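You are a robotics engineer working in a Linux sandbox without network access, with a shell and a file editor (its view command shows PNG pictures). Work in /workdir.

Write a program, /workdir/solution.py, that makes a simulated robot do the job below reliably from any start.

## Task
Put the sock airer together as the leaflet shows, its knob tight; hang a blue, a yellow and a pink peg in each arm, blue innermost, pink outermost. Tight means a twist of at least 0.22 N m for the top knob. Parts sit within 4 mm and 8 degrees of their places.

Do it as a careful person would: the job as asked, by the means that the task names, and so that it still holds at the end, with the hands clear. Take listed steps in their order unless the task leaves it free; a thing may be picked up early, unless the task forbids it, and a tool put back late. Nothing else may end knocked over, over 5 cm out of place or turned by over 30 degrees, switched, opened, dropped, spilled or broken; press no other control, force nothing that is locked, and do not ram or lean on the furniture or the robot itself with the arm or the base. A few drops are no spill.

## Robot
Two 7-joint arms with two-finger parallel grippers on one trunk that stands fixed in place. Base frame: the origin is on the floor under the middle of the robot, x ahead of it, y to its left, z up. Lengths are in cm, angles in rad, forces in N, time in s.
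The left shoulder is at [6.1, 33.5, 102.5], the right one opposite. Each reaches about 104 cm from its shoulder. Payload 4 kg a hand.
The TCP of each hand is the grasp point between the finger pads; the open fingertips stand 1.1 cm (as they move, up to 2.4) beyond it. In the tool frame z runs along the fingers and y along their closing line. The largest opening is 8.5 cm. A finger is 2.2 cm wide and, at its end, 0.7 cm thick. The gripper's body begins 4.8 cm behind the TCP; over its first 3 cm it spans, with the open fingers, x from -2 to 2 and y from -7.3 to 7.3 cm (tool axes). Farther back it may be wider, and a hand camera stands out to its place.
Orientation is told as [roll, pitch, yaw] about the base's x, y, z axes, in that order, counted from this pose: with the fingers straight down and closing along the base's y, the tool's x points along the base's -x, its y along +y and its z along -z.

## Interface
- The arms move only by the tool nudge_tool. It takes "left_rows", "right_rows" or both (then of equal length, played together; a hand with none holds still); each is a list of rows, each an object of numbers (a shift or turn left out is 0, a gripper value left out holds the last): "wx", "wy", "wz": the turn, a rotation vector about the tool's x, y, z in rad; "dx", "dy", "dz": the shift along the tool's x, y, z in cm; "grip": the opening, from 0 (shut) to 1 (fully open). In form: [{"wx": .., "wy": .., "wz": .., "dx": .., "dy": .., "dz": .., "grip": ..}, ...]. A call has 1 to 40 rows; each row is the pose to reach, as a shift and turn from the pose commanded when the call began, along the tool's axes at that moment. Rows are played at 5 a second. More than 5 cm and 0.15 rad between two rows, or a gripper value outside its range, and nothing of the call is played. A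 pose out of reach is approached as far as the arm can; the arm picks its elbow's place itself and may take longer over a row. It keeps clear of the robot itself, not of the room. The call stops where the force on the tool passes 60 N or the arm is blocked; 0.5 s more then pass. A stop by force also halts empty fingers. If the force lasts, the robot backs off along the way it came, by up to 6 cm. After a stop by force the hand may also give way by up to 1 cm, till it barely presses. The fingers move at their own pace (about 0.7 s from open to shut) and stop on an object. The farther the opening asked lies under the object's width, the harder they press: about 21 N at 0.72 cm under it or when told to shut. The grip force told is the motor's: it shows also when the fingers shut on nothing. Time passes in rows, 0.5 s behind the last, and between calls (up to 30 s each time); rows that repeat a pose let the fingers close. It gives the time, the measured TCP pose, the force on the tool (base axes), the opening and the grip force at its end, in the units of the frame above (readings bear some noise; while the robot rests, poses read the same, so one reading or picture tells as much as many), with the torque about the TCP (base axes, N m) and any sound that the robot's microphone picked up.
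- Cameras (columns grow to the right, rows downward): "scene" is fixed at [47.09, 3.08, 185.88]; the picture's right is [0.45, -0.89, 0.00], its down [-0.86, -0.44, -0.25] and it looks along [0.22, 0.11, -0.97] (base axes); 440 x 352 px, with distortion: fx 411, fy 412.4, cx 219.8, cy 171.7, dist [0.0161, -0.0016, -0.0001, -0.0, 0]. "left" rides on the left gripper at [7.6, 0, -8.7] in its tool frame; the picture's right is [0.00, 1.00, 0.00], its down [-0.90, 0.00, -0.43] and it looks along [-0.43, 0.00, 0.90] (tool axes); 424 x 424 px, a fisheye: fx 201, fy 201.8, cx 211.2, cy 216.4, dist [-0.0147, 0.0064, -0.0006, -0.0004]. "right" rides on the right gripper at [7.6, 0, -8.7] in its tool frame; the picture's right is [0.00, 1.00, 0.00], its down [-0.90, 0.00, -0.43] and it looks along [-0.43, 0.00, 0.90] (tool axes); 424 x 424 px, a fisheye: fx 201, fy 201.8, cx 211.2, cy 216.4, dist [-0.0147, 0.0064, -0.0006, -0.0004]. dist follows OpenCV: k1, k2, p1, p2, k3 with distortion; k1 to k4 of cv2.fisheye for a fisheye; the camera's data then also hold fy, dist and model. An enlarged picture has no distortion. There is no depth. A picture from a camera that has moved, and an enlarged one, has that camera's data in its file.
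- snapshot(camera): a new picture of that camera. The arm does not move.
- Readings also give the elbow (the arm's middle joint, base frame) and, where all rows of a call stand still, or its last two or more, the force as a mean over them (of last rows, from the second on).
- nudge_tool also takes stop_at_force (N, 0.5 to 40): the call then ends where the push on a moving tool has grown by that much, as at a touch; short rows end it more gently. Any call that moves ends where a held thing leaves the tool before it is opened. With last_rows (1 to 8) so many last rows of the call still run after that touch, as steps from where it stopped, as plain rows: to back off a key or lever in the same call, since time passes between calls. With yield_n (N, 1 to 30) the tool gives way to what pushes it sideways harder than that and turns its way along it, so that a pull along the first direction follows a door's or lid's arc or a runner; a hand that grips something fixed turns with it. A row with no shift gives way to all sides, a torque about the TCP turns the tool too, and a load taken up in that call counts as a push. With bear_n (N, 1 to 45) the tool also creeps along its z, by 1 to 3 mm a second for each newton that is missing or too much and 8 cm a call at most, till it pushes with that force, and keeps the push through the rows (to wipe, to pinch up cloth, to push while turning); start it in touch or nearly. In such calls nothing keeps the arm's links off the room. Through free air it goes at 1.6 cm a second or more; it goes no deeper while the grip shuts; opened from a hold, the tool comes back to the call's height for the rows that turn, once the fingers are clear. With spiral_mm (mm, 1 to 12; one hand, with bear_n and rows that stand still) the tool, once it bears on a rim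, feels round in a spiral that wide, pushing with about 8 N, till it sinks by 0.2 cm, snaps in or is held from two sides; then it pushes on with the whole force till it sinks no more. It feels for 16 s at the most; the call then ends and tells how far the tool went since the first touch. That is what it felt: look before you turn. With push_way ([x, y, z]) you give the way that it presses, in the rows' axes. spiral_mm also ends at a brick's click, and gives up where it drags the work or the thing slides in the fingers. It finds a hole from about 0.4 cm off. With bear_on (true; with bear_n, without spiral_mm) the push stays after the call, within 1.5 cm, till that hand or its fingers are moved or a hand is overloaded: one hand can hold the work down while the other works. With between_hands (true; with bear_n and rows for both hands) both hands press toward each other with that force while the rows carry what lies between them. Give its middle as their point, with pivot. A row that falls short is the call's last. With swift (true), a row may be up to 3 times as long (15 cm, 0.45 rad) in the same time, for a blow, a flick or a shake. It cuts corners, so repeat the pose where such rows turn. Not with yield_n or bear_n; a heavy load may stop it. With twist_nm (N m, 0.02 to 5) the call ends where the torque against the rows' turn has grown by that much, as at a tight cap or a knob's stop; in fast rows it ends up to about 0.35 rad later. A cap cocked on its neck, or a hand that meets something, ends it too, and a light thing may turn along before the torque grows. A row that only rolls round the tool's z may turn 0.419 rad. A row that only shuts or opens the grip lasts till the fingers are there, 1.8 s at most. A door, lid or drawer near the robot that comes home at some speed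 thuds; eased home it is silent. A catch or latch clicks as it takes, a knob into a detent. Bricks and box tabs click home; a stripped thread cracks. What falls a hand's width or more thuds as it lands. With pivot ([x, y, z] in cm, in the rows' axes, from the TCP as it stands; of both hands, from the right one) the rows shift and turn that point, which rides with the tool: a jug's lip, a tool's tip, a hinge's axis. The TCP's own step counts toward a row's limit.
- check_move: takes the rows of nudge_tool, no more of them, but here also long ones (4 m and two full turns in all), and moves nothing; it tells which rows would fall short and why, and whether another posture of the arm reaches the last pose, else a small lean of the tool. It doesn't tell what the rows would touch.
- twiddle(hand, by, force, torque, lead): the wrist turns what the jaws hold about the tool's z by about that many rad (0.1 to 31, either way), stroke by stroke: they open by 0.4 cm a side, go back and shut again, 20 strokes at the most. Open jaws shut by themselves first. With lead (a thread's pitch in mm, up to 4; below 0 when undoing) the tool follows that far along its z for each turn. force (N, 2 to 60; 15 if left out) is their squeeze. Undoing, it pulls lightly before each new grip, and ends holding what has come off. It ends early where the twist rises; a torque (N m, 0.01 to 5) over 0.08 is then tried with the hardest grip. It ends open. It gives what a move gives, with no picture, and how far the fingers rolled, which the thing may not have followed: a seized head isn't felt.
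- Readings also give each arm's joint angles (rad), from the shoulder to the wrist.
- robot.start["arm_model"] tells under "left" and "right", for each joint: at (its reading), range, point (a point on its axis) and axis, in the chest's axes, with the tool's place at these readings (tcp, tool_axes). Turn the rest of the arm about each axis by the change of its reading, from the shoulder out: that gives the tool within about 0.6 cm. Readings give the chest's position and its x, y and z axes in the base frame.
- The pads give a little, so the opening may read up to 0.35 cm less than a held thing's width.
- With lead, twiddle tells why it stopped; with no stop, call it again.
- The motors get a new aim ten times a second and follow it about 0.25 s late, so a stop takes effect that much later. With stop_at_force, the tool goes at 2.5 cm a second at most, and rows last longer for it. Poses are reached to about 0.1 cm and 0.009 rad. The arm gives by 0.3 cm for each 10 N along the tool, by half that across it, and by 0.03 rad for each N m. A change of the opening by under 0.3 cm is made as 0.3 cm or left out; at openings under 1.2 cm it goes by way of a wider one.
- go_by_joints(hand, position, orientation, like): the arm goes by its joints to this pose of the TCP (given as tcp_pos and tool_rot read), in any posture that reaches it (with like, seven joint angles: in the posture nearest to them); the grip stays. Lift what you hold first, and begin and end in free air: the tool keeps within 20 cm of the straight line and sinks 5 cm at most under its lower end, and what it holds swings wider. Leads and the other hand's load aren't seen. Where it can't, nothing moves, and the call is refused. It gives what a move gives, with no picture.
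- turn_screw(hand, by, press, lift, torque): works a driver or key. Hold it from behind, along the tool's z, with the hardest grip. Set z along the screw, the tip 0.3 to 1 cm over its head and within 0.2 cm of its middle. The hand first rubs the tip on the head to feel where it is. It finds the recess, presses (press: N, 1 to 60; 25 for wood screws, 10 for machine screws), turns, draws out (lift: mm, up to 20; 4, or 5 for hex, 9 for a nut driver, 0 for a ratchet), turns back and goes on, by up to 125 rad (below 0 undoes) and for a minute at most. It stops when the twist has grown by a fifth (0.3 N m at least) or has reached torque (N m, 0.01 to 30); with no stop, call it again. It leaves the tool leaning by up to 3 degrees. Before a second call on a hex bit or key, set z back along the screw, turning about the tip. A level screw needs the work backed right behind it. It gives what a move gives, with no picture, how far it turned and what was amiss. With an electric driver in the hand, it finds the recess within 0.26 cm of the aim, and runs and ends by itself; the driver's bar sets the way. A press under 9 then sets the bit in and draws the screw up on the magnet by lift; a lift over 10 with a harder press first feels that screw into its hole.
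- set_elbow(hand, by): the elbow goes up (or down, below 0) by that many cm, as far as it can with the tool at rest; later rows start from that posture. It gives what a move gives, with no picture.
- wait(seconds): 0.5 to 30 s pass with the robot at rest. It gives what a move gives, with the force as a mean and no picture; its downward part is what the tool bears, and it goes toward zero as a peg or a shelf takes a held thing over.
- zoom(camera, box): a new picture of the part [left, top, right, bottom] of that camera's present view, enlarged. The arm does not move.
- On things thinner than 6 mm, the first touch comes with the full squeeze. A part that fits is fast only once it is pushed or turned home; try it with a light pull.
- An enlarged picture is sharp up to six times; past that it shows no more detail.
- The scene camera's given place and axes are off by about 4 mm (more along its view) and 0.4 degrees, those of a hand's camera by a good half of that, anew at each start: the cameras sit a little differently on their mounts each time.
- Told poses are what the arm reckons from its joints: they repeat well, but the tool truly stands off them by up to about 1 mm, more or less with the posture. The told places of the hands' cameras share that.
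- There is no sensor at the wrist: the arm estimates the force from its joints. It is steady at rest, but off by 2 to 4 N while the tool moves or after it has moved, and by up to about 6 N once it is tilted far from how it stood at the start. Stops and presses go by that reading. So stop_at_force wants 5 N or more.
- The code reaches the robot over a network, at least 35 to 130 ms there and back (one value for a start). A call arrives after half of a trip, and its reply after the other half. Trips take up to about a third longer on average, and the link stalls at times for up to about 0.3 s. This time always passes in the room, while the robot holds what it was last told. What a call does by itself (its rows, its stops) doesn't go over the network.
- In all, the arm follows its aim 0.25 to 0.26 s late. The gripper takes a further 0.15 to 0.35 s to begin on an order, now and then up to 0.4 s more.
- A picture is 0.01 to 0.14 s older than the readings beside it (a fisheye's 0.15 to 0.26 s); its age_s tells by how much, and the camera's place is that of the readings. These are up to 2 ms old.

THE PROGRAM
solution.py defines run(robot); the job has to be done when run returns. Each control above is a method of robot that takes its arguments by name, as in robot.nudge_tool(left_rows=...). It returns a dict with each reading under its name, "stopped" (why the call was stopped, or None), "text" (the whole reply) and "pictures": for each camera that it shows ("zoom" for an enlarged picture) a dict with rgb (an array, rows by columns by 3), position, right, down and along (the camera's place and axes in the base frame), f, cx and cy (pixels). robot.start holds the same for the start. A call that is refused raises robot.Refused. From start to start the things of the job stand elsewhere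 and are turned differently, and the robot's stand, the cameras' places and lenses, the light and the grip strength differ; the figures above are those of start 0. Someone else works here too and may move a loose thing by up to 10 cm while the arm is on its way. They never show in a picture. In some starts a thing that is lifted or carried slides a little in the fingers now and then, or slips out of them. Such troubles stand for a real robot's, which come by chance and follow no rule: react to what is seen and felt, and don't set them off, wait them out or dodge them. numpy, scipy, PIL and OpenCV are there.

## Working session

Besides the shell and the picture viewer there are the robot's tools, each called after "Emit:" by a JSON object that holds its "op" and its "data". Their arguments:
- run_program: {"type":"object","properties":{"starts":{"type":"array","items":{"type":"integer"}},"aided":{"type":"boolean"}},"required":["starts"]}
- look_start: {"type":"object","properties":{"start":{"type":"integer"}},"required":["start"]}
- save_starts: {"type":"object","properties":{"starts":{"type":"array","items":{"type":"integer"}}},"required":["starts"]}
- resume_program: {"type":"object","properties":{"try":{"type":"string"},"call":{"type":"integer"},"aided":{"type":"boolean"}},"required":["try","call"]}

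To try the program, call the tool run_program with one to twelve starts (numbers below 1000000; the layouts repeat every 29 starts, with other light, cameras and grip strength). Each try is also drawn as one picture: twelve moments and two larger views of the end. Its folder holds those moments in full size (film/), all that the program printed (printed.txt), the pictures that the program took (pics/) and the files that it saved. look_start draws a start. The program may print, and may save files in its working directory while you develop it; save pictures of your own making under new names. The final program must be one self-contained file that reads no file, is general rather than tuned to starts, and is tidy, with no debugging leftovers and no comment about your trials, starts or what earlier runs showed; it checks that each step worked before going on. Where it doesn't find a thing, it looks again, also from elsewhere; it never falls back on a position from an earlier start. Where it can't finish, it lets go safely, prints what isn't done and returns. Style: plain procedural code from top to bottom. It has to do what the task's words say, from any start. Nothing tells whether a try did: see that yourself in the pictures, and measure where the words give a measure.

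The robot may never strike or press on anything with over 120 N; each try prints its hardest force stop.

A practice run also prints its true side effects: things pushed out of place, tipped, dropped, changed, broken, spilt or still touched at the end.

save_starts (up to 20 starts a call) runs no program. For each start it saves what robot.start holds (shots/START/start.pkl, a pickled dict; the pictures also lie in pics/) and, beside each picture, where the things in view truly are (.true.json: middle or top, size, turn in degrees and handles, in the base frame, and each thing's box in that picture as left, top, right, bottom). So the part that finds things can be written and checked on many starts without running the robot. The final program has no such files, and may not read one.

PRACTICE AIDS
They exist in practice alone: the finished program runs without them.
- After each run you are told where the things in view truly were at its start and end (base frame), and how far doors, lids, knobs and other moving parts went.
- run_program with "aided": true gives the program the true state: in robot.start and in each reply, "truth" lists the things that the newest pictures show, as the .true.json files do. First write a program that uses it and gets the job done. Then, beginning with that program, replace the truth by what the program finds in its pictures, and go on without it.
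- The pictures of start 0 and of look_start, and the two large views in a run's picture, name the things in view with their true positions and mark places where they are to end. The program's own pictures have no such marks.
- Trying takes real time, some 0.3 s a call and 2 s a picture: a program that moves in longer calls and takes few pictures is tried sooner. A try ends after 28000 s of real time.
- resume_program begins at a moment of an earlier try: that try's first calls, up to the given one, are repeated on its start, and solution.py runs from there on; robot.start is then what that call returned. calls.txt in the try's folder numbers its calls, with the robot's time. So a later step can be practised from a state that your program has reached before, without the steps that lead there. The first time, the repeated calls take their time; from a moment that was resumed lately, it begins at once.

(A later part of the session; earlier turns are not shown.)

Emit:
{"op": "run_program", "data": {"starts": [4,44,67,79,80,86,90,95,100,106,114,115], "aided": true}}

```text
start 4: the program ran to its end; ended at 1596 s after 977 calls; force stops 0; side effects: none; picture: runs/030_start4/film.png
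truly, at the start (base frame, cm): airer foot middle [71.8, 9.8, 74.6], turned -2.0 degrees; square post middle [79.1, 36.9, 81.8], turned -99.0 degrees; square hub middle [81.6, -12.8, 74.0], turned -80.0 degrees; slotted arm middle [64.9, 32.0, 73.4], turned -2.0 degrees; slotted arm middle [67.6, 46.2, 74.7], turned 126.0 degrees; slotted arm middle [66.4, -16.0, 74.7], turned -90.0 degrees; slotted arm middle [71.9, -16.1, 74.7], turned -90.0 degrees; pink airer peg middle [59.2, 55.8, 75.9], turned -99.0 degrees; blue airer peg middle [58.6, 51.7, 75.9], turned -99.0 degrees; yellow airer peg middle [57.9, 47.6, 75.9], turned -99.0 degrees; yellow airer peg middle [57.2, 43.4, 75.9], turned -99.0 degrees; pink airer peg middle [56.5, 39.3, 75.9], turned -99.0 degrees; blue airer peg middle [55.8, 35.1, 75.9], turned -99.0 degrees; yellow airer peg middle [58.9, -8.3, 75.9], turned -90.0 degrees; pink airer peg middle [58.9, -12.5, 75.9], turned -90.0 degrees; blue airer peg middle [58.9, -16.7, 75.9], turned -90.0 degrees
truly, at the end (base frame, cm): airer foot middle [63.2, 13.0, 74.6], turned -5.0 degrees; square post middle [63.2, 13.0, 83.2], turned -95.0 degrees; square hub middle [63.2, 13.0, 88.8], turned 175.0 degrees; slotted arm middle [71.2, 12.3, 89.2], turned -5.0 degrees; slotted arm middle [55.2, 13.7, 89.2], turned 175.0 degrees; slotted arm middle [63.9, 21.0, 89.2], turned 85.0 degrees; slotted arm middle [62.5, 5.0, 89.2], turned -95.0 degrees; pink airer peg middle [59.2, 55.8, 75.9], turned -99.0 degrees; blue airer peg middle [58.6, 51.7, 75.9], turned -99.0 degrees; yellow airer peg middle [57.9, 47.6, 75.9], turned -99.0 degrees; yellow airer peg middle [57.2, 43.4, 75.9], turned -99.0 degrees; pink airer peg middle [56.5, 39.3, 75.9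], turned -99.0 degrees; blue airer peg middle [55.8, 35.1, 75.9], turned -99.0 degrees; yellow airer peg middle [58.9, -8.3, 75.9], turned -90.0 degrees; pink airer peg middle [58.9, -12.5, 75.9], turned -90.0 degrees; blue airer peg middle [58.9, -16.7, 75.9], turned -90.0 degrees
Trying again: the right hand did not get hold of the arm.
Trying again: the hub is not where it was put.
Trying again: the hub is not where it was put.
Trying again: the knob has to be taken anew.
Trying again: the hub is not where it was put.
Trying again: the hub is not where it was put.
Trying again: the hub is not where it was put.
Trying again: the hub is not where it was.
Trying again: the hub is not where it was.
Trying again: the hub is not where it was.
Trying again: the hub is not where it was.
Trying again: the hub is not where it was.
Trying again: the hub is not where it was.
Not done: hub, arm, arm, arm, arm, knob, blue peg, blue peg, blue peg, blue peg, yellow peg, yellow peg, yellow peg, yellow peg, pink peg, pink peg, pink peg, pink peg

start 44: the program ran to its end; ended at 1526 s after 772 calls; force stops 0; side effects: none; picture: runs/030_start44/film.png
truly, at the start (base frame, cm): airer foot middle [76.2, 23.2, 74.6], turned 135.0 degrees; square post middle [85.2, 46.4, 81.8], turned -95.0 degrees; square hub middle [86.6, -0.7, 74.0], turned 3.0 degrees; slotted arm middle [75.0, 43.1, 73.4], turned -2.0 degrees; slotted arm middle [71.8, 55.8, 73.8], turned -13.0 degrees; slotted arm middle [70.1, -7.2, 74.7], turned 86.0 degrees; slotted arm middle [81.5, -19.7, 73.4], turned -174.0 degrees; pink airer peg middle [63.9, 63.7, 75.9], turned -95.0 degrees; blue airer peg middle [63.5, 59.5, 75.9], turned -95.0 degrees; yellow airer peg middle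 [63.2, 55.3, 75.9], turned -95.0 degrees; yellow airer peg middle [62.8, 51.1, 75.9], turned -95.0 degrees; pink airer peg middle [62.5, 47.0, 75.9], turned -95.0 degrees; blue airer peg middle [62.2, 42.8, 75.9], turned -95.0 degrees; yellow airer peg middle [64.5, 2.3, 75.9], turned -93.0 degrees; pink airer peg middle [64.3, -1.9, 75.9], turned -93.0 degrees; blue airer peg middle [64.1, -6.1, 75.9], turned -93.0 degrees
truly, at the end (base frame, cm): airer foot middle [66.6, 22.3, 74.6], turned 102.0 degrees; square post middle [66.5, 22.3, 83.1], turned -168.0 degrees; square hub middle [66.5, 22.3, 88.8], turned 11.0 degrees; slotted arm middle [74.5, 23.8, 89.3], turned 10.0 degrees; slotted arm middle [68.0, 14.4, 89.3], turned -79.0 degrees; slotted arm middle [65.1, 30.2, 89.3], turned 100.0 degrees; slotted arm middle [58.6, 20.8, 89.3], turned -169.0 degrees; pink airer peg middle [64.2, 35.3, 89.1], turned 100.0 degrees; blue airer peg middle [60.5, 21.1, 89.1], turned -170.0 degrees; yellow airer peg middle [76.1, 24.0, 89.1], turned -169.0 degrees; yellow airer peg middle [64.9, 31.9, 89.1], turned 101.0 degrees; pink airer peg middle [53.6, 19.8, 89.1], turned -169.0 degrees; blue airer peg middle [65.5, 28.4, 89.1], turned 100.0 degrees; yellow airer peg middle [57.0, 20.5, 89.1], turned 10.0 degrees; pink airer peg middle [79.6, 24.7, 89.1], turned 10.0 degrees; blue airer peg middle [72.7, 23.4, 89.1], turned 11.0 degrees
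The sock airer is complete.

start 67: the program ran to its end; ended at 1422 s after 727 calls; force stops 0; side effects: none; picture: runs/030_start67/film.png
truly, at the start (base frame, cm): airer foot middle [75.5, 13.1, 74.6], turned 148.0 degrees; square post middle [80.2, 39.6, 81.8], turned -88.0 degrees; square hub middle [77.3, -10.9, 74.0], turned 101.0 degrees; slotted arm middle [65.9, 39.3, 74.6], turned 87.0 degrees; slotted arm middle [66.9, 54.9, 72.9], turned -150.0 degrees; slotted arm middle [63.4, -26.7, 72.9], turned 85.0 degrees; slotted arm middle [79.8, -16.4, 73.4], turned 2.0 degrees; pink airer peg middle [56.9, 54.2, 75.9], turned -88.0 degrees; blue airer peg middle [57.1, 50.0, 75.9], turned -88.0 degrees; yellow airer peg middle [57.2, 45.8, 75.9], turned -88.0 degrees; yellow airer peg middle [57.4, 41.6, 75.9], turned -88.0 degrees; pink airer peg middle [57.6, 37.4, 75.9], turned -88.0 degrees; blue airer peg middle [57.7, 33.2, 75.9], turned -88.0 degrees; yellow airer peg middle [57.4, -8.2, 75.9], turned -88.0 degrees; pink airer peg middle [57.6, -12.4, 75.9], turned -88.0 degrees; blue airer peg middle [57.7, -16.6, 75.9], turned -88.0 degrees
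truly, at the end (base frame, cm): airer foot middle [62.8, 12.7, 74.6], turned -178.0 degrees; square post middle [62.8, 12.7, 83.2], turned -88.0 degrees; square hub middle [62.8, 12.7, 88.8], turned 91.0 degrees; slotted arm middle [54.8, 12.5, 89.3], turned -179.0 degrees; slotted arm middle [63.0, 4.6, 89.3], turned -88.0 degrees; slotted arm middle [62.8, 20.7, 89.3], turned 90.0 degrees; slotted arm middle [70.8, 12.7, 89.3], turned 0.0 degrees; pink airer peg middle [49.6, 12.4, 89.1], turned -179.0 degrees; blue airer peg middle [56.6, 12.5, 89.1], turned 180.0 degrees; yellow airer peg middle [72.5, 12.8, 89.2], turned -180.0 degrees; yellow airer peg middle [53.1, 12.5, 89.1], turned -179.0 degrees; pink airer peg middle [62.7, 25.9, 89.1], turned 90.0 degrees; blue airer peg middle [62.8, 18.9, 89.1], turned -89.0 degrees; yellow airer peg middle [62.8, 22.4, 89.1], turned -89.0 degrees; pink airer peg middle [76.0, 12.7, 89.2], turned 0.0 degrees; blue airer peg middle [69.1, 12.7, 89.1], turned 0.0 degrees
Trying again: the arm left the left hand.
The sock airer is complete.

start 79: the program ran to its end; ended at 1388 s after 702 calls; force stops 0; side effects: none; picture: runs/030_start79/film.png
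truly, at the start (base frame, cm): airer foot middle [73.1, 11.3, 74.6], turned 175.0 degrees; square post middle [79.2, 40.8, 81.8], turned -90.0 degrees; square hub middle [80.2, -10.5, 74.0], turned -76.0 degrees; slotted arm middle [69.2, 45.5, 74.7], turned 168.0 degrees; slotted arm middle [68.6, 31.7, 73.0], turned -57.0 degrees; slotted arm middle [68.7, -26.2, 73.4], turned -15.0 degrees; slotted arm middle [70.7, -14.4, 74.7], turned -86.0 degrees; pink airer peg middle [56.6, 56.5, 75.9], turned -90.0 degrees; blue airer peg middle [56.6, 52.3, 75.9], turned -90.0 degrees; yellow airer peg middle [56.5, 48.1, 75.9], turned -90.0 degrees; yellow airer peg middle [56.5, 43.9, 75.9], turned -90.0 degrees; pink airer peg middle [56.5, 39.7, 75.9], turned -90.0 degrees; blue airer peg middle [56.5, 35.5, 75.9], turned -90.0 degrees; yellow airer peg middle [57.2, -7.5, 75.9], turned -86.0 degrees; pink airer peg middle [57.5, -11.7, 75.9], turned -86.0 degrees; blue airer peg middle [57.8, -15.9, 75.9], turned -86.0 degrees
truly, at the end (base frame, cm): airer foot middle [62.5, 14.3, 74.6], turned -178.0 degrees; square post middle [62.5, 14.3, 83.1], turned -88.0 degrees; square hub middle [62.5, 14.3, 88.8], turned -90.0 degrees; slotted arm middle [54.4, 14.2, 89.3], turned -179.0 degrees; slotted arm middle [62.6, 6.2, 89.3], turned -89.0 degrees; slotted arm middle [70.5, 14.3, 89.3], turned 0.0 degrees; slotted arm middle [62.5, 22.3, 89.3], turned 89.0 degrees; pink airer peg middle [49.3, 14.1, 89.1], turned -180.0 degrees; blue airer peg middle [62.5, 20.5, 89.1], turned 89.0 degrees; yellow airer peg middle [62.6, 24.0, 89.1], turned 90.0 degrees; yellow airer peg middle [52.8, 14.2, 89.1], turned -180.0 degrees; pink airer peg middle [62.5, 27.5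, 89.1], turned 89.0 degrees; blue airer peg middle [56.3, 14.2, 89.1], turned -180.0 degrees; yellow airer peg middle [72.2, 14.3, 89.1], turned 0.0 degrees; pink airer peg middle [75.7, 14.2, 89.1], turned 0.0 degrees; blue airer peg middle [68.7, 14.3, 89.1], turned 0.0 degrees
The sock airer is complete.

start 80: the program ran to its end; ended at 1571 s after 826 calls; force stops 0; side effects: none; picture: runs/030_start80/film.png
truly, at the start (base frame, cm): airer foot middle [72.7, 9.7, 74.6], turned 133.0 degrees; square post middle [81.4, 41.6, 81.8], turned -84.0 degrees; square hub middle [80.0, -10.4, 74.0], turned -76.0 degrees; slotted arm middle [63.6, 45.9, 74.7], turned 82.0 degrees; slotted arm middle [71.0, 48.4, 74.7], turned -84.0 degrees; slotted arm middle [65.1, -14.7, 74.7], turned -86.0 degrees; slotted arm middle [71.2, -26.3, 73.1], turned -92.0 degrees; pink airer peg middle [57.3, 54.7, 75.9], turned -84.0 degrees; blue airer peg middle [57.7, 50.6, 75.9], turned -84.0 degrees; yellow airer peg middle [58.1, 46.4, 75.9], turned -84.0 degrees; yellow airer peg middle [58.5, 42.2, 75.9], turned -84.0 degrees; pink airer peg middle [59.0, 38.0, 75.9], turned -84.0 degrees; blue airer peg middle [59.4, 33.8, 75.9], turned -84.0 degrees; yellow airer peg middle [57.1, -7.5, 75.9], turned -86.0 degrees; pink airer peg middle [57.4, -11.7, 75.9], turned -86.0 degrees; blue airer peg middle [57.7, -15.9, 75.9], turned -86.0 degrees
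truly, at the end (base frame, cm): airer foot middle [63.0, 13.1, 74.6], turned 95.0 degrees; square post middle [63.0, 13.1, 83.1], turned -85.0 degrees; square hub middle [63.0, 13.1, 88.8], turned -86.0 degrees; slotted arm middle [55.0, 12.6, 89.3], turned -177.0 degrees; slotted arm middle [62.6, 21.1, 89.3], turned 93.0 degrees; slotted arm middle [63.5, 5.1, 89.3], turned -86.0 degrees; slotted arm middle [71.0, 13.6, 89.3], turned 4.0 degrees; pink airer peg middle [62.3, 26.3, 89.1], turned 93.0 degrees; blue airer peg middle [56.9, 12.7, 89.1], turned -177.0 degrees; yellow airer peg middle [72.7, 13.7, 89.1], turned -176.0 degrees; yellow airer peg middle [62.5, 22.8, 89.1], turned 94.0 degrees; pink airer peg middle [49.8, 12.3, 89.2], turned -177.0 degrees; blue airer peg middle [62.7, 19.3, 89.1], turned 93.0 degrees; yellow airer peg middle [53.3, 12.5, 89.1], turned 4.0 degrees; pink airer peg middle [76.2, 14.0, 89.1], turned 3.0 degrees; blue airer peg middle [69.2, 13.5, 89.1], turned 4.0 degrees
Trying again: the hub is not where it was.
The sock airer is complete.

start 86: the program ran to its end; ended at 1852 s after 1008 calls; force stops 0; side effects: none; picture: runs/030_start86/film.png
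truly, at the start (base frame, cm): airer foot middle [73.8, 9.8, 74.6], turned -119.0 degrees; square post middle [85.8, 37.5, 81.8], turned -90.0 degrees; square hub middle [86.4, -11.0, 74.0], turned -76.0 degrees; slotted arm middle [58.4, 30.2, 72.9], turned 79.0 degrees; slotted arm middle [79.0, 32.0, 73.0], turned -94.0 degrees; slotted arm middle [68.0, -22.5, 73.4], turned -85.0 degrees; slotted arm middle [91.4, -24.5, 73.1], turned 51.0 degrees; pink airer peg middle [63.1, 53.0, 75.9], turned -90.0 degrees; blue airer peg middle [63.1, 48.8, 75.9], turned -90.0 degrees; yellow airer peg middle [63.1, 44.6, 75.9], turned -90.0 degrees; yellow airer peg middle [63.1, 40.4, 75.9], turned -90.0 degrees; pink airer peg middle [63.1, 36.2, 75.9], turned -90.0 degrees; blue airer peg middle [63.1, 32.0, 75.9], turned -90.0 degrees; yellow airer peg middle [63.5, -8.1, 75.9], turned -86.0 degrees; pink airer peg middle [63.8, -12.3, 75.9], turned -86.0 degrees; blue airer peg middle [64.1, -16.5, 75.9], turned -86.0 degrees
truly, at the end (base frame, cm): airer foot middle [67.8, 14.0, 74.6], turned -89.0 degrees; square post middle [67.8, 13.9, 83.1], turned -89.0 degrees; square hub middle [67.8, 13.9, 88.8], turned -90.0 degrees; slotted arm middle [67.9, 5.9, 89.3], turned -89.0 degrees; slotted arm middle [59.8, 14.0, 89.3], turned 180.0 degrees; slotted arm middle [67.9, 22.0, 89.3], turned 90.0 degrees; slotted arm middle [75.8, 13.9, 89.3], turned 0.0 degrees; pink airer peg middle [54.6, 14.0, 89.1], turned 180.0 degrees; blue airer peg middle [61.6, 14.0, 89.1], turned 179.0 degrees; yellow airer peg middle [67.9, 23.7, 89.1], turned 90.0 degrees; yellow airer peg middle [77.5, 13.8, 89.1], turned 179.0 degrees; pink airer peg middle [67.9, 27.2, 89.1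], turned 90.0 degrees; blue airer peg middle [67.9, 20.1, 89.1], turned -90.0 degrees; yellow airer peg middle [58.1, 14.0, 89.1], turned 180.0 degrees; pink airer peg middle [68.1, 0.7, 89.1], turned -90.0 degrees; blue airer peg middle [74.0, 13.9, 89.1], turned -1.0 degrees
Trying again: the foot is not where it was.
Trying again: the right hand did not get hold of the arm.
Trying again: the blue peg is not where it was.
Trying again: the yellow peg is not where it was.
The sock airer is complete.

start 90: the program ran to its end; ended at 1377 s after 726 calls; force stops 0; side effects: none; picture: runs/030_start90/film.png
truly, at the start (base frame, cm): airer foot middle [57.3, -42.4, 74.6], turned 45.0 degrees; square post middle [83.1, -32.7, 81.8], turned -133.0 degrees; square hub middle [44.7, -68.8, 74.0], turned -125.0 degrees; slotted arm middle [70.4, -6.6, 73.0], turned -145.0 degrees; slotted arm middle [78.2, -25.5, 74.0], turned -145.0 degrees; slotted arm middle [24.3, -69.8, 72.9], turned 49.0 degrees; slotted arm middle [35.6, -64.3, 74.7], turned -135.0 degrees; pink airer peg middle [77.0, -5.9, 75.9], turned -133.0 degrees; blue airer peg middle [74.2, -9.0, 75.9], turned -133.0 degrees; yellow airer peg middle [71.3, -12.0, 75.9], turned -133.0 degrees; yellow airer peg middle [68.4, -15.1, 75.9], turned -133.0 degrees; pink airer peg middle [65.6, -18.2, 75.9], turned -133.0 degrees; blue airer peg middle [62.7, -21.3, 75.9], turned -133.0 degrees; yellow airer peg middle [31.8, -49.6, 75.9], turned -135.0 degrees; pink airer peg middle [28.8, -52.6, 75.9], turned -135.0 degrees; blue airer peg middle [25.9, -55.6, 75.9], turned -135.0 degrees
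truly, at the end (base frame, cm): airer foot middle [57.3, -42.4, 74.6], turned 45.0 degrees; square post middle [57.3, -42.4, 83.1], turned 134.0 degrees; square hub middle [57.3, -42.4, 88.8], turned -136.0 degrees; slotted arm middle [51.7, -36.6, 89.3], turned 134.0 degrees; slotted arm middle [62.9, -48.2, 89.3], turned -46.0 degrees; slotted arm middle [51.5, -48.0, 89.3], turned -136.0 degrees; slotted arm middle [63.1, -36.9, 89.3], turned 44.0 degrees; pink airer peg middle [66.5, -52.0, 89.2], turned 134.0 degrees; blue airer peg middle [61.6, -46.9, 89.1], turned 133.0 degrees; yellow airer peg middle [64.3, -35.7, 89.1], turned -136.0 degrees; yellow airer peg middle [50.6, -35.4, 89.1], turned 134.0 degrees; pink airer peg middle [66.8, -33.2, 89.2], turned -136.0 degrees; blue airer peg middle [61.9, -38.1, 89.2], turned -136.0 degrees; yellow airer peg middle [50.4, -49.2, 89.1], turned -136.0 degrees; pink airer peg middle [47.8, -51.7, 89.1], turned -137.0 degrees; blue airer peg middle [52.9, -46.8, 89.1], turned 44.0 degrees
The sock airer is complete.

start 95: the program ran to its end; ended at 1547 s after 804 calls; force stops 0; side effects: none; picture: runs/030_start95/film.png
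truly, at the start (base frame, cm): airer foot middle [72.3, 11.8, 74.6], turned 129.0 degrees; square post middle [80.2, 41.7, 81.8], turned -86.0 degrees; square hub middle [74.8, -31.0, 74.0], turned 16.0 degrees; slotted arm middle [69.5, 40.3, 74.3], turned 169.0 degrees; slotted arm middle [70.0, 32.2, 73.0], turned -142.0 degrees; slotted arm middle [64.4, -21.0, 74.0], turned -92.0 degrees; slotted arm middle [83.5, -16.6, 72.9], turned 178.0 degrees; pink airer peg middle [56.5, 55.6, 75.9], turned -86.0 degrees; blue airer peg middle [56.7, 51.4, 75.9], turned -86.0 degrees; yellow airer peg middle [57.0, 47.2, 75.9], turned -86.0 degrees; yellow airer peg middle [57.3, 43.0, 75.9], turned -86.0 degrees; pink airer peg middle [57.6, 38.8, 75.9], turned -86.0 degrees; blue airer peg middle [57.9, 34.6, 75.9], turned -86.0 degrees; yellow airer peg middle [60.1, -8.5, 75.9], turned -92.0 degrees; pink airer peg middle [60.0, -12.7, 75.9], turned -92.0 degrees; blue airer peg middle [59.9, -16.9, 75.9], turned -92.0 degrees
truly, at the end (base frame, cm): airer foot middle [61.6, 13.0, 74.6], turned 91.0 degrees; square post middle [61.6, 13.0, 83.1], turned -89.0 degrees; square hub middle [61.6, 13.0, 88.8], turned 0.0 degrees; slotted arm middle [69.6, 13.0, 89.3], turned 0.0 degrees; slotted arm middle [53.6, 13.0, 89.3], turned -180.0 degrees; slotted arm middle [61.6, 21.0, 89.3], turned 90.0 degrees; slotted arm middle [61.6, 5.0, 89.3], turned -90.0 degrees; pink airer peg middle [48.4, 12.9, 89.1], turned -180.0 degrees; blue airer peg middle [55.4, 13.0, 89.1], turned 180.0 degrees; yellow airer peg middle [71.3, 13.0, 89.1], turned 0.0 degrees; yellow airer peg middle [61.7, 22.7, 89.1], turned 90.0 degrees; pink airer peg middle [61.7, 26.2, 89.1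], turned 90.0 degrees; blue airer peg middle [61.7, 19.2, 89.1], turned 90.0 degrees; yellow airer peg middle [51.9, 12.9, 89.1], turned 1.0 degrees; pink airer peg middle [74.8, 13.0, 89.1], turned 0.0 degrees; blue airer peg middle [67.9, 13.0, 89.1], turned 0.0 degrees
Trying again: the yellow peg left the left hand.
The sock airer is complete.

start 100: the program ran to its end; ended at 1463 s after 750 calls; force stops 0; side effects: none; picture: runs/030_start100/film.png
truly, at the start (base frame, cm): airer foot middle [76.4, 11.4, 74.6], turned -24.0 degrees; square post middle [82.0, 43.6, 81.8], turned -89.0 degrees; square hub middle [80.8, -7.5, 74.0], turned -80.0 degrees; slotted arm middle [72.3, 55.4, 74.7], turned 141.0 degrees; slotted arm middle [73.9, 34.0, 73.0], turned -114.0 degrees; slotted arm middle [64.3, -17.9, 73.9], turned -111.0 degrees; slotted arm middle [76.2, -12.1, 74.3], turned -92.0 degrees; pink airer peg middle [59.2, 58.9, 75.9], turned -89.0 degrees; blue airer peg middle [59.2, 54.7, 75.9], turned -89.0 degrees; yellow airer peg middle [59.3, 50.5, 75.9], turned -89.0 degrees; yellow airer peg middle [59.3, 46.3, 75.9], turned -89.0 degrees; pink airer peg middle [59.4, 42.1, 75.9], turned -89.0 degrees; blue airer peg middle [59.4, 37.9, 75.9], turned -89.0 degrees; yellow airer peg middle [58.1, -3.0, 75.9], turned -90.0 degrees; pink airer peg middle [58.1, -7.2, 75.9], turned -90.0 degrees; blue airer peg middle [58.1, -11.4, 75.9], turned -90.0 degrees
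truly, at the end (base frame, cm): airer foot middle [67.8, 17.1, 74.6], turned -60.0 degrees; square post middle [67.8, 17.2, 83.1], turned -60.0 degrees; square hub middle [67.8, 17.1, 88.8], turned -61.0 degrees; slotted arm middle [63.9, 24.2, 89.3], turned 119.0 degrees; slotted arm middle [60.8, 13.2, 89.3], turned -150.0 degrees; slotted arm middle [74.8, 21.1, 89.3], turned 29.0 degrees; slotted arm middle [71.7, 10.1, 89.3], turned -61.0 degrees; pink airer peg middle [61.4, 28.7, 89.1], turned 119.0 degrees; blue airer peg middle [64.8, 22.6, 89.1], turned 119.0 degrees; yellow airer peg middle [59.4, 12.4, 89.1], turned -151.0 degrees; yellow airer peg middle [72.5, 8.6, 89.1], turned -61.0 degrees; pink airer peg middle [79.4, 23.6, 89.1], turned 30.0 degrees; blue airer peg middle [62.5, 14.1, 89.1], turned -151.0 degrees; yellow airer peg middle [63.1, 25.6, 89.1], turned -61.0 degrees; pink airer peg middle [56.3, 10.7, 89.1], turned 30.0 degrees; blue airer peg middle [73.2, 20.1, 89.1], turned 29.0 degrees
The sock airer is complete.

start 106: the program ran to its end; ended at 1417 s after 731 calls; force stops 0; side effects: none; picture: runs/030_start106/film.png
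truly, at the start (base frame, cm): airer foot middle [44.7, 53.9, 74.6], turned -75.0 degrees; square post middle [36.2, 77.7, 81.8], turned -45.0 degrees; square hub middle [74.0, 41.1, 74.0], turned -37.0 degrees; slotted arm middle [20.0, 72.3, 74.7], turned -45.0 degrees; slotted arm middle [23.8, 76.3, 74.7], turned -45.0 degrees; slotted arm middle [55.8, 16.7, 73.4], turned 135.0 degrees; slotted arm middle [74.3, 29.1, 74.6], turned 155.0 degrees; pink airer peg middle [9.2, 72.4, 75.9], turned -45.0 degrees; blue airer peg middle [12.2, 69.5, 75.9], turned -45.0 degrees; yellow airer peg middle [15.2, 66.5, 75.9], turned -45.0 degrees; yellow airer peg middle [18.2, 63.6, 75.9], turned -45.0 degrees; pink airer peg middle [21.2, 60.6, 75.9], turned -45.0 degrees; blue airer peg middle [24.1, 57.7, 75.9], turned -45.0 degrees; yellow airer peg middle [54.3, 28.9, 75.9], turned -47.0 degrees; pink airer peg middle [57.2, 25.8, 75.9], turned -47.0 degrees; blue airer peg middle [60.1, 22.7, 75.9], turned -47.0 degrees
truly, at the end (base frame, cm): airer foot middle [49.9, 53.6, 74.6], turned -106.0 degrees; square post middle [49.9, 53.6, 83.1], turned -106.0 degrees; square hub middle [49.9, 53.6, 88.8], turned -17.0 degrees; slotted arm middle [47.6, 45.9, 89.3], turned -107.0 degrees; slotted arm middle [52.2, 61.2, 89.3], turned 73.0 degrees; slotted arm middle [57.5, 51.2, 89.3], turned -17.0 degrees; slotted arm middle [42.2, 55.9, 89.3], turned 163.0 degrees; pink airer peg middle [46.1, 40.9, 89.1], turned -107.0 degrees; blue airer peg middle [44.0, 55.4, 89.1], turned 164.0 degrees; yellow airer peg middle [40.6, 56.4, 89.1], turned 163.0 degrees; yellow airer peg middle [52.7, 62.8, 89.1], turned -107.0 degrees; pink airer peg middle [53.7, 66.2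, 89.1], turned -107.0 degrees; blue airer peg middle [51.7, 59.5, 89.1], turned -107.0 degrees; yellow airer peg middle [47.1, 44.3, 89.1], turned 73.0 degrees; pink airer peg middle [37.2, 57.5, 89.1], turned -16.0 degrees; blue airer peg middle [48.1, 47.7, 89.1], turned 73.0 degrees
The sock airer is complete.

start 114: the program ran to its end; ended at 1591 s after 841 calls; force stops 0; side effects: none; picture: runs/030_start114/film.png
truly, at the start (base frame, cm): airer foot middle [63.6, -50.2, 74.6], turned 50.0 degrees; square post middle [80.1, -34.1, 81.8], turned -135.0 degrees; square hub middle [44.9, -66.3, 74.0], turned -37.0 degrees; slotted arm middle [85.6, -13.4, 72.9], turned -65.0 degrees; slotted arm middle [67.7, -32.6, 72.9], turned -3.0 degrees; slotted arm middle [33.7, -61.1, 74.7], turned -137.0 degrees; slotted arm middle [33.3, -73.6, 74.3], turned 32.0 degrees; pink airer peg middle [75.0, -7.1, 75.9], turned -135.0 degrees; blue airer peg middle [72.1, -10.1, 75.9], turned -135.0 degrees; yellow airer peg middle [69.1, -13.1, 75.9], turned -135.0 degrees; yellow airer peg middle [66.1, -16.0, 75.9], turned -135.0 degrees; pink airer peg middle [63.2, -19.0, 75.9], turned -135.0 degrees; blue airer peg middle [60.2, -22.0, 75.9], turned -135.0 degrees; yellow airer peg middle [34.2, -50.4, 75.9], turned -137.0 degrees; pink airer peg middle [31.1, -53.3, 75.9], turned -137.0 degrees; blue airer peg middle [28.1, -56.1, 75.9], turned -137.0 degrees
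truly, at the end (base frame, cm): airer foot middle [57.6, -46.9, 74.6], turned 14.0 degrees; square post middle [57.6, -46.9, 83.1], turned -76.0 degrees; square hub middle [57.6, -46.9, 88.8], turned 13.0 degrees; slotted arm middle [56.0, -39.0, 89.3], turned 102.0 degrees; slotted arm middle [65.5, -45.1, 89.3], turned 13.0 degrees; slotted arm middle [59.4, -54.7, 89.3], turned -77.0 degrees; slotted arm middle [49.8, -48.6, 89.3], turned -167.0 degrees; pink airer peg middle [70.6, -44.0, 89.2], turned -167.0 degrees; blue airer peg middle [63.7, -45.5, 89.1], turned -167.0 degrees; yellow airer peg middle [48.2, -49.0, 89.1], turned -168.0 degrees; yellow airer peg middle [59.8, -56.4, 89.1], turned 104.0 degrees; pink airer peg middle [44.8, -49.7, 89.1], turned -167.0 degrees; blue airer peg middle [59.0, -52.9, 89.1], turned 102.0 degrees; yellow airer peg middle [55.6, -37.4, 89.1], turned 102.0 degrees; pink airer peg middle [60.5, -59.8, 89.1], turned 103.0 degrees; blue airer peg middle [56.4, -40.8, 89.1], turned 102.0 degrees
Trying again: the arm left the right hand.
Trying again: the right hand did not get hold of the arm.
The sock airer is complete.

start 115: the program ran to its end; ended at 1324 s after 808 calls; force stops 0; side effects: none; picture: runs/030_start115/film.png
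truly, at the start (base frame, cm): airer foot middle [73.8, 9.8, 74.6], turned -119.0 degrees; square post middle [85.8, 37.5, 81.8], turned -90.0 degrees; square hub middle [86.4, -11.0, 74.0], turned -76.0 degrees; slotted arm middle [58.4, 30.2, 72.9], turned 79.0 degrees; slotted arm middle [79.0, 32.0, 73.0], turned -94.0 degrees; slotted arm middle [68.0, -22.5, 73.4], turned -85.0 degrees; slotted arm middle [91.4, -24.5, 73.1], turned 51.0 degrees; pink airer peg middle [63.1, 53.0, 75.9], turned -90.0 degrees; blue airer peg middle [63.1, 48.8, 75.9], turned -90.0 degrees; yellow airer peg middle [63.1, 44.6, 75.9], turned -90.0 degrees; yellow airer peg middle [63.1, 40.4, 75.9], turned -90.0 degrees; pink airer peg middle [63.1, 36.2, 75.9], turned -90.0 degrees; blue airer peg middle [63.1, 32.0, 75.9], turned -90.0 degrees; yellow airer peg middle [63.5, -8.1, 75.9], turned -86.0 degrees; pink airer peg middle [63.8, -12.3, 75.9], turned -86.0 degrees; blue airer peg middle [64.1, -16.5, 75.9], turned -86.0 degrees
truly, at the end (base frame, cm): airer foot middle [66.3, 12.9, 74.6], turned -88.0 degrees; square post middle [66.3, 12.8, 83.2], turned -88.0 degrees; square hub middle [66.3, 12.7, 88.8], turned -88.0 degrees; slotted arm middle [66.6, 4.7, 89.3], turned -88.0 degrees; slotted arm middle [79.0, 32.0, 73.0], turned -94.0 degrees; slotted arm middle [68.0, -22.5, 73.4], turned -85.0 degrees; slotted arm middle [91.4, -24.5, 73.1], turned 51.0 degrees; pink airer peg middle [63.1, 53.0, 75.9], turned -90.0 degrees; blue airer peg middle [63.1, 48.8, 75.9], turned -90.0 degrees; yellow airer peg middle [63.1, 44.6, 75.9], turned -90.0 degrees; yellow airer peg middle [63.1, 40.4, 75.9], turned -90.0 degrees; pink airer peg middle [63.1, 36.2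, 75.9], turned -90.0 degrees; blue airer peg middle [63.1, 32.0, 75.9], turned -90.0 degrees; yellow airer peg middle [63.5, -8.1, 75.9], turned -86.0 degrees; pink airer peg middle [63.8, -12.3, 75.9], turned -86.0 degrees; blue airer peg middle [64.1, -16.5, 75.9], turned -86.0 degrees
Trying again: the foot is not where it was.
Trying again: the post is not where it was.
Trying again: the post is not where it was.
Trying again: the hub is not where it was put.
Trying again: the hub is not where it was put.
Trying again: the hub is not where it was put.
Trying again: the hub is not where it was.
Trying again: the hub is not where it was.
Trying again: the hub is not where it was.
Trying again: the hub is not where it was.
Trying again: the hub is not where it was.
Trying again: the hub is not where it was.
Trying again: the hub is not where it was.
Trying again: the hub is not where it was.
Trying again: the hub is not where it was.
Not done: hub, arm, arm, arm, arm, knob, blue peg, blue peg, blue peg, blue peg, yellow peg, yellow peg, yellow peg, yellow peg, pink peg, pink peg, pink peg, pink peg
```

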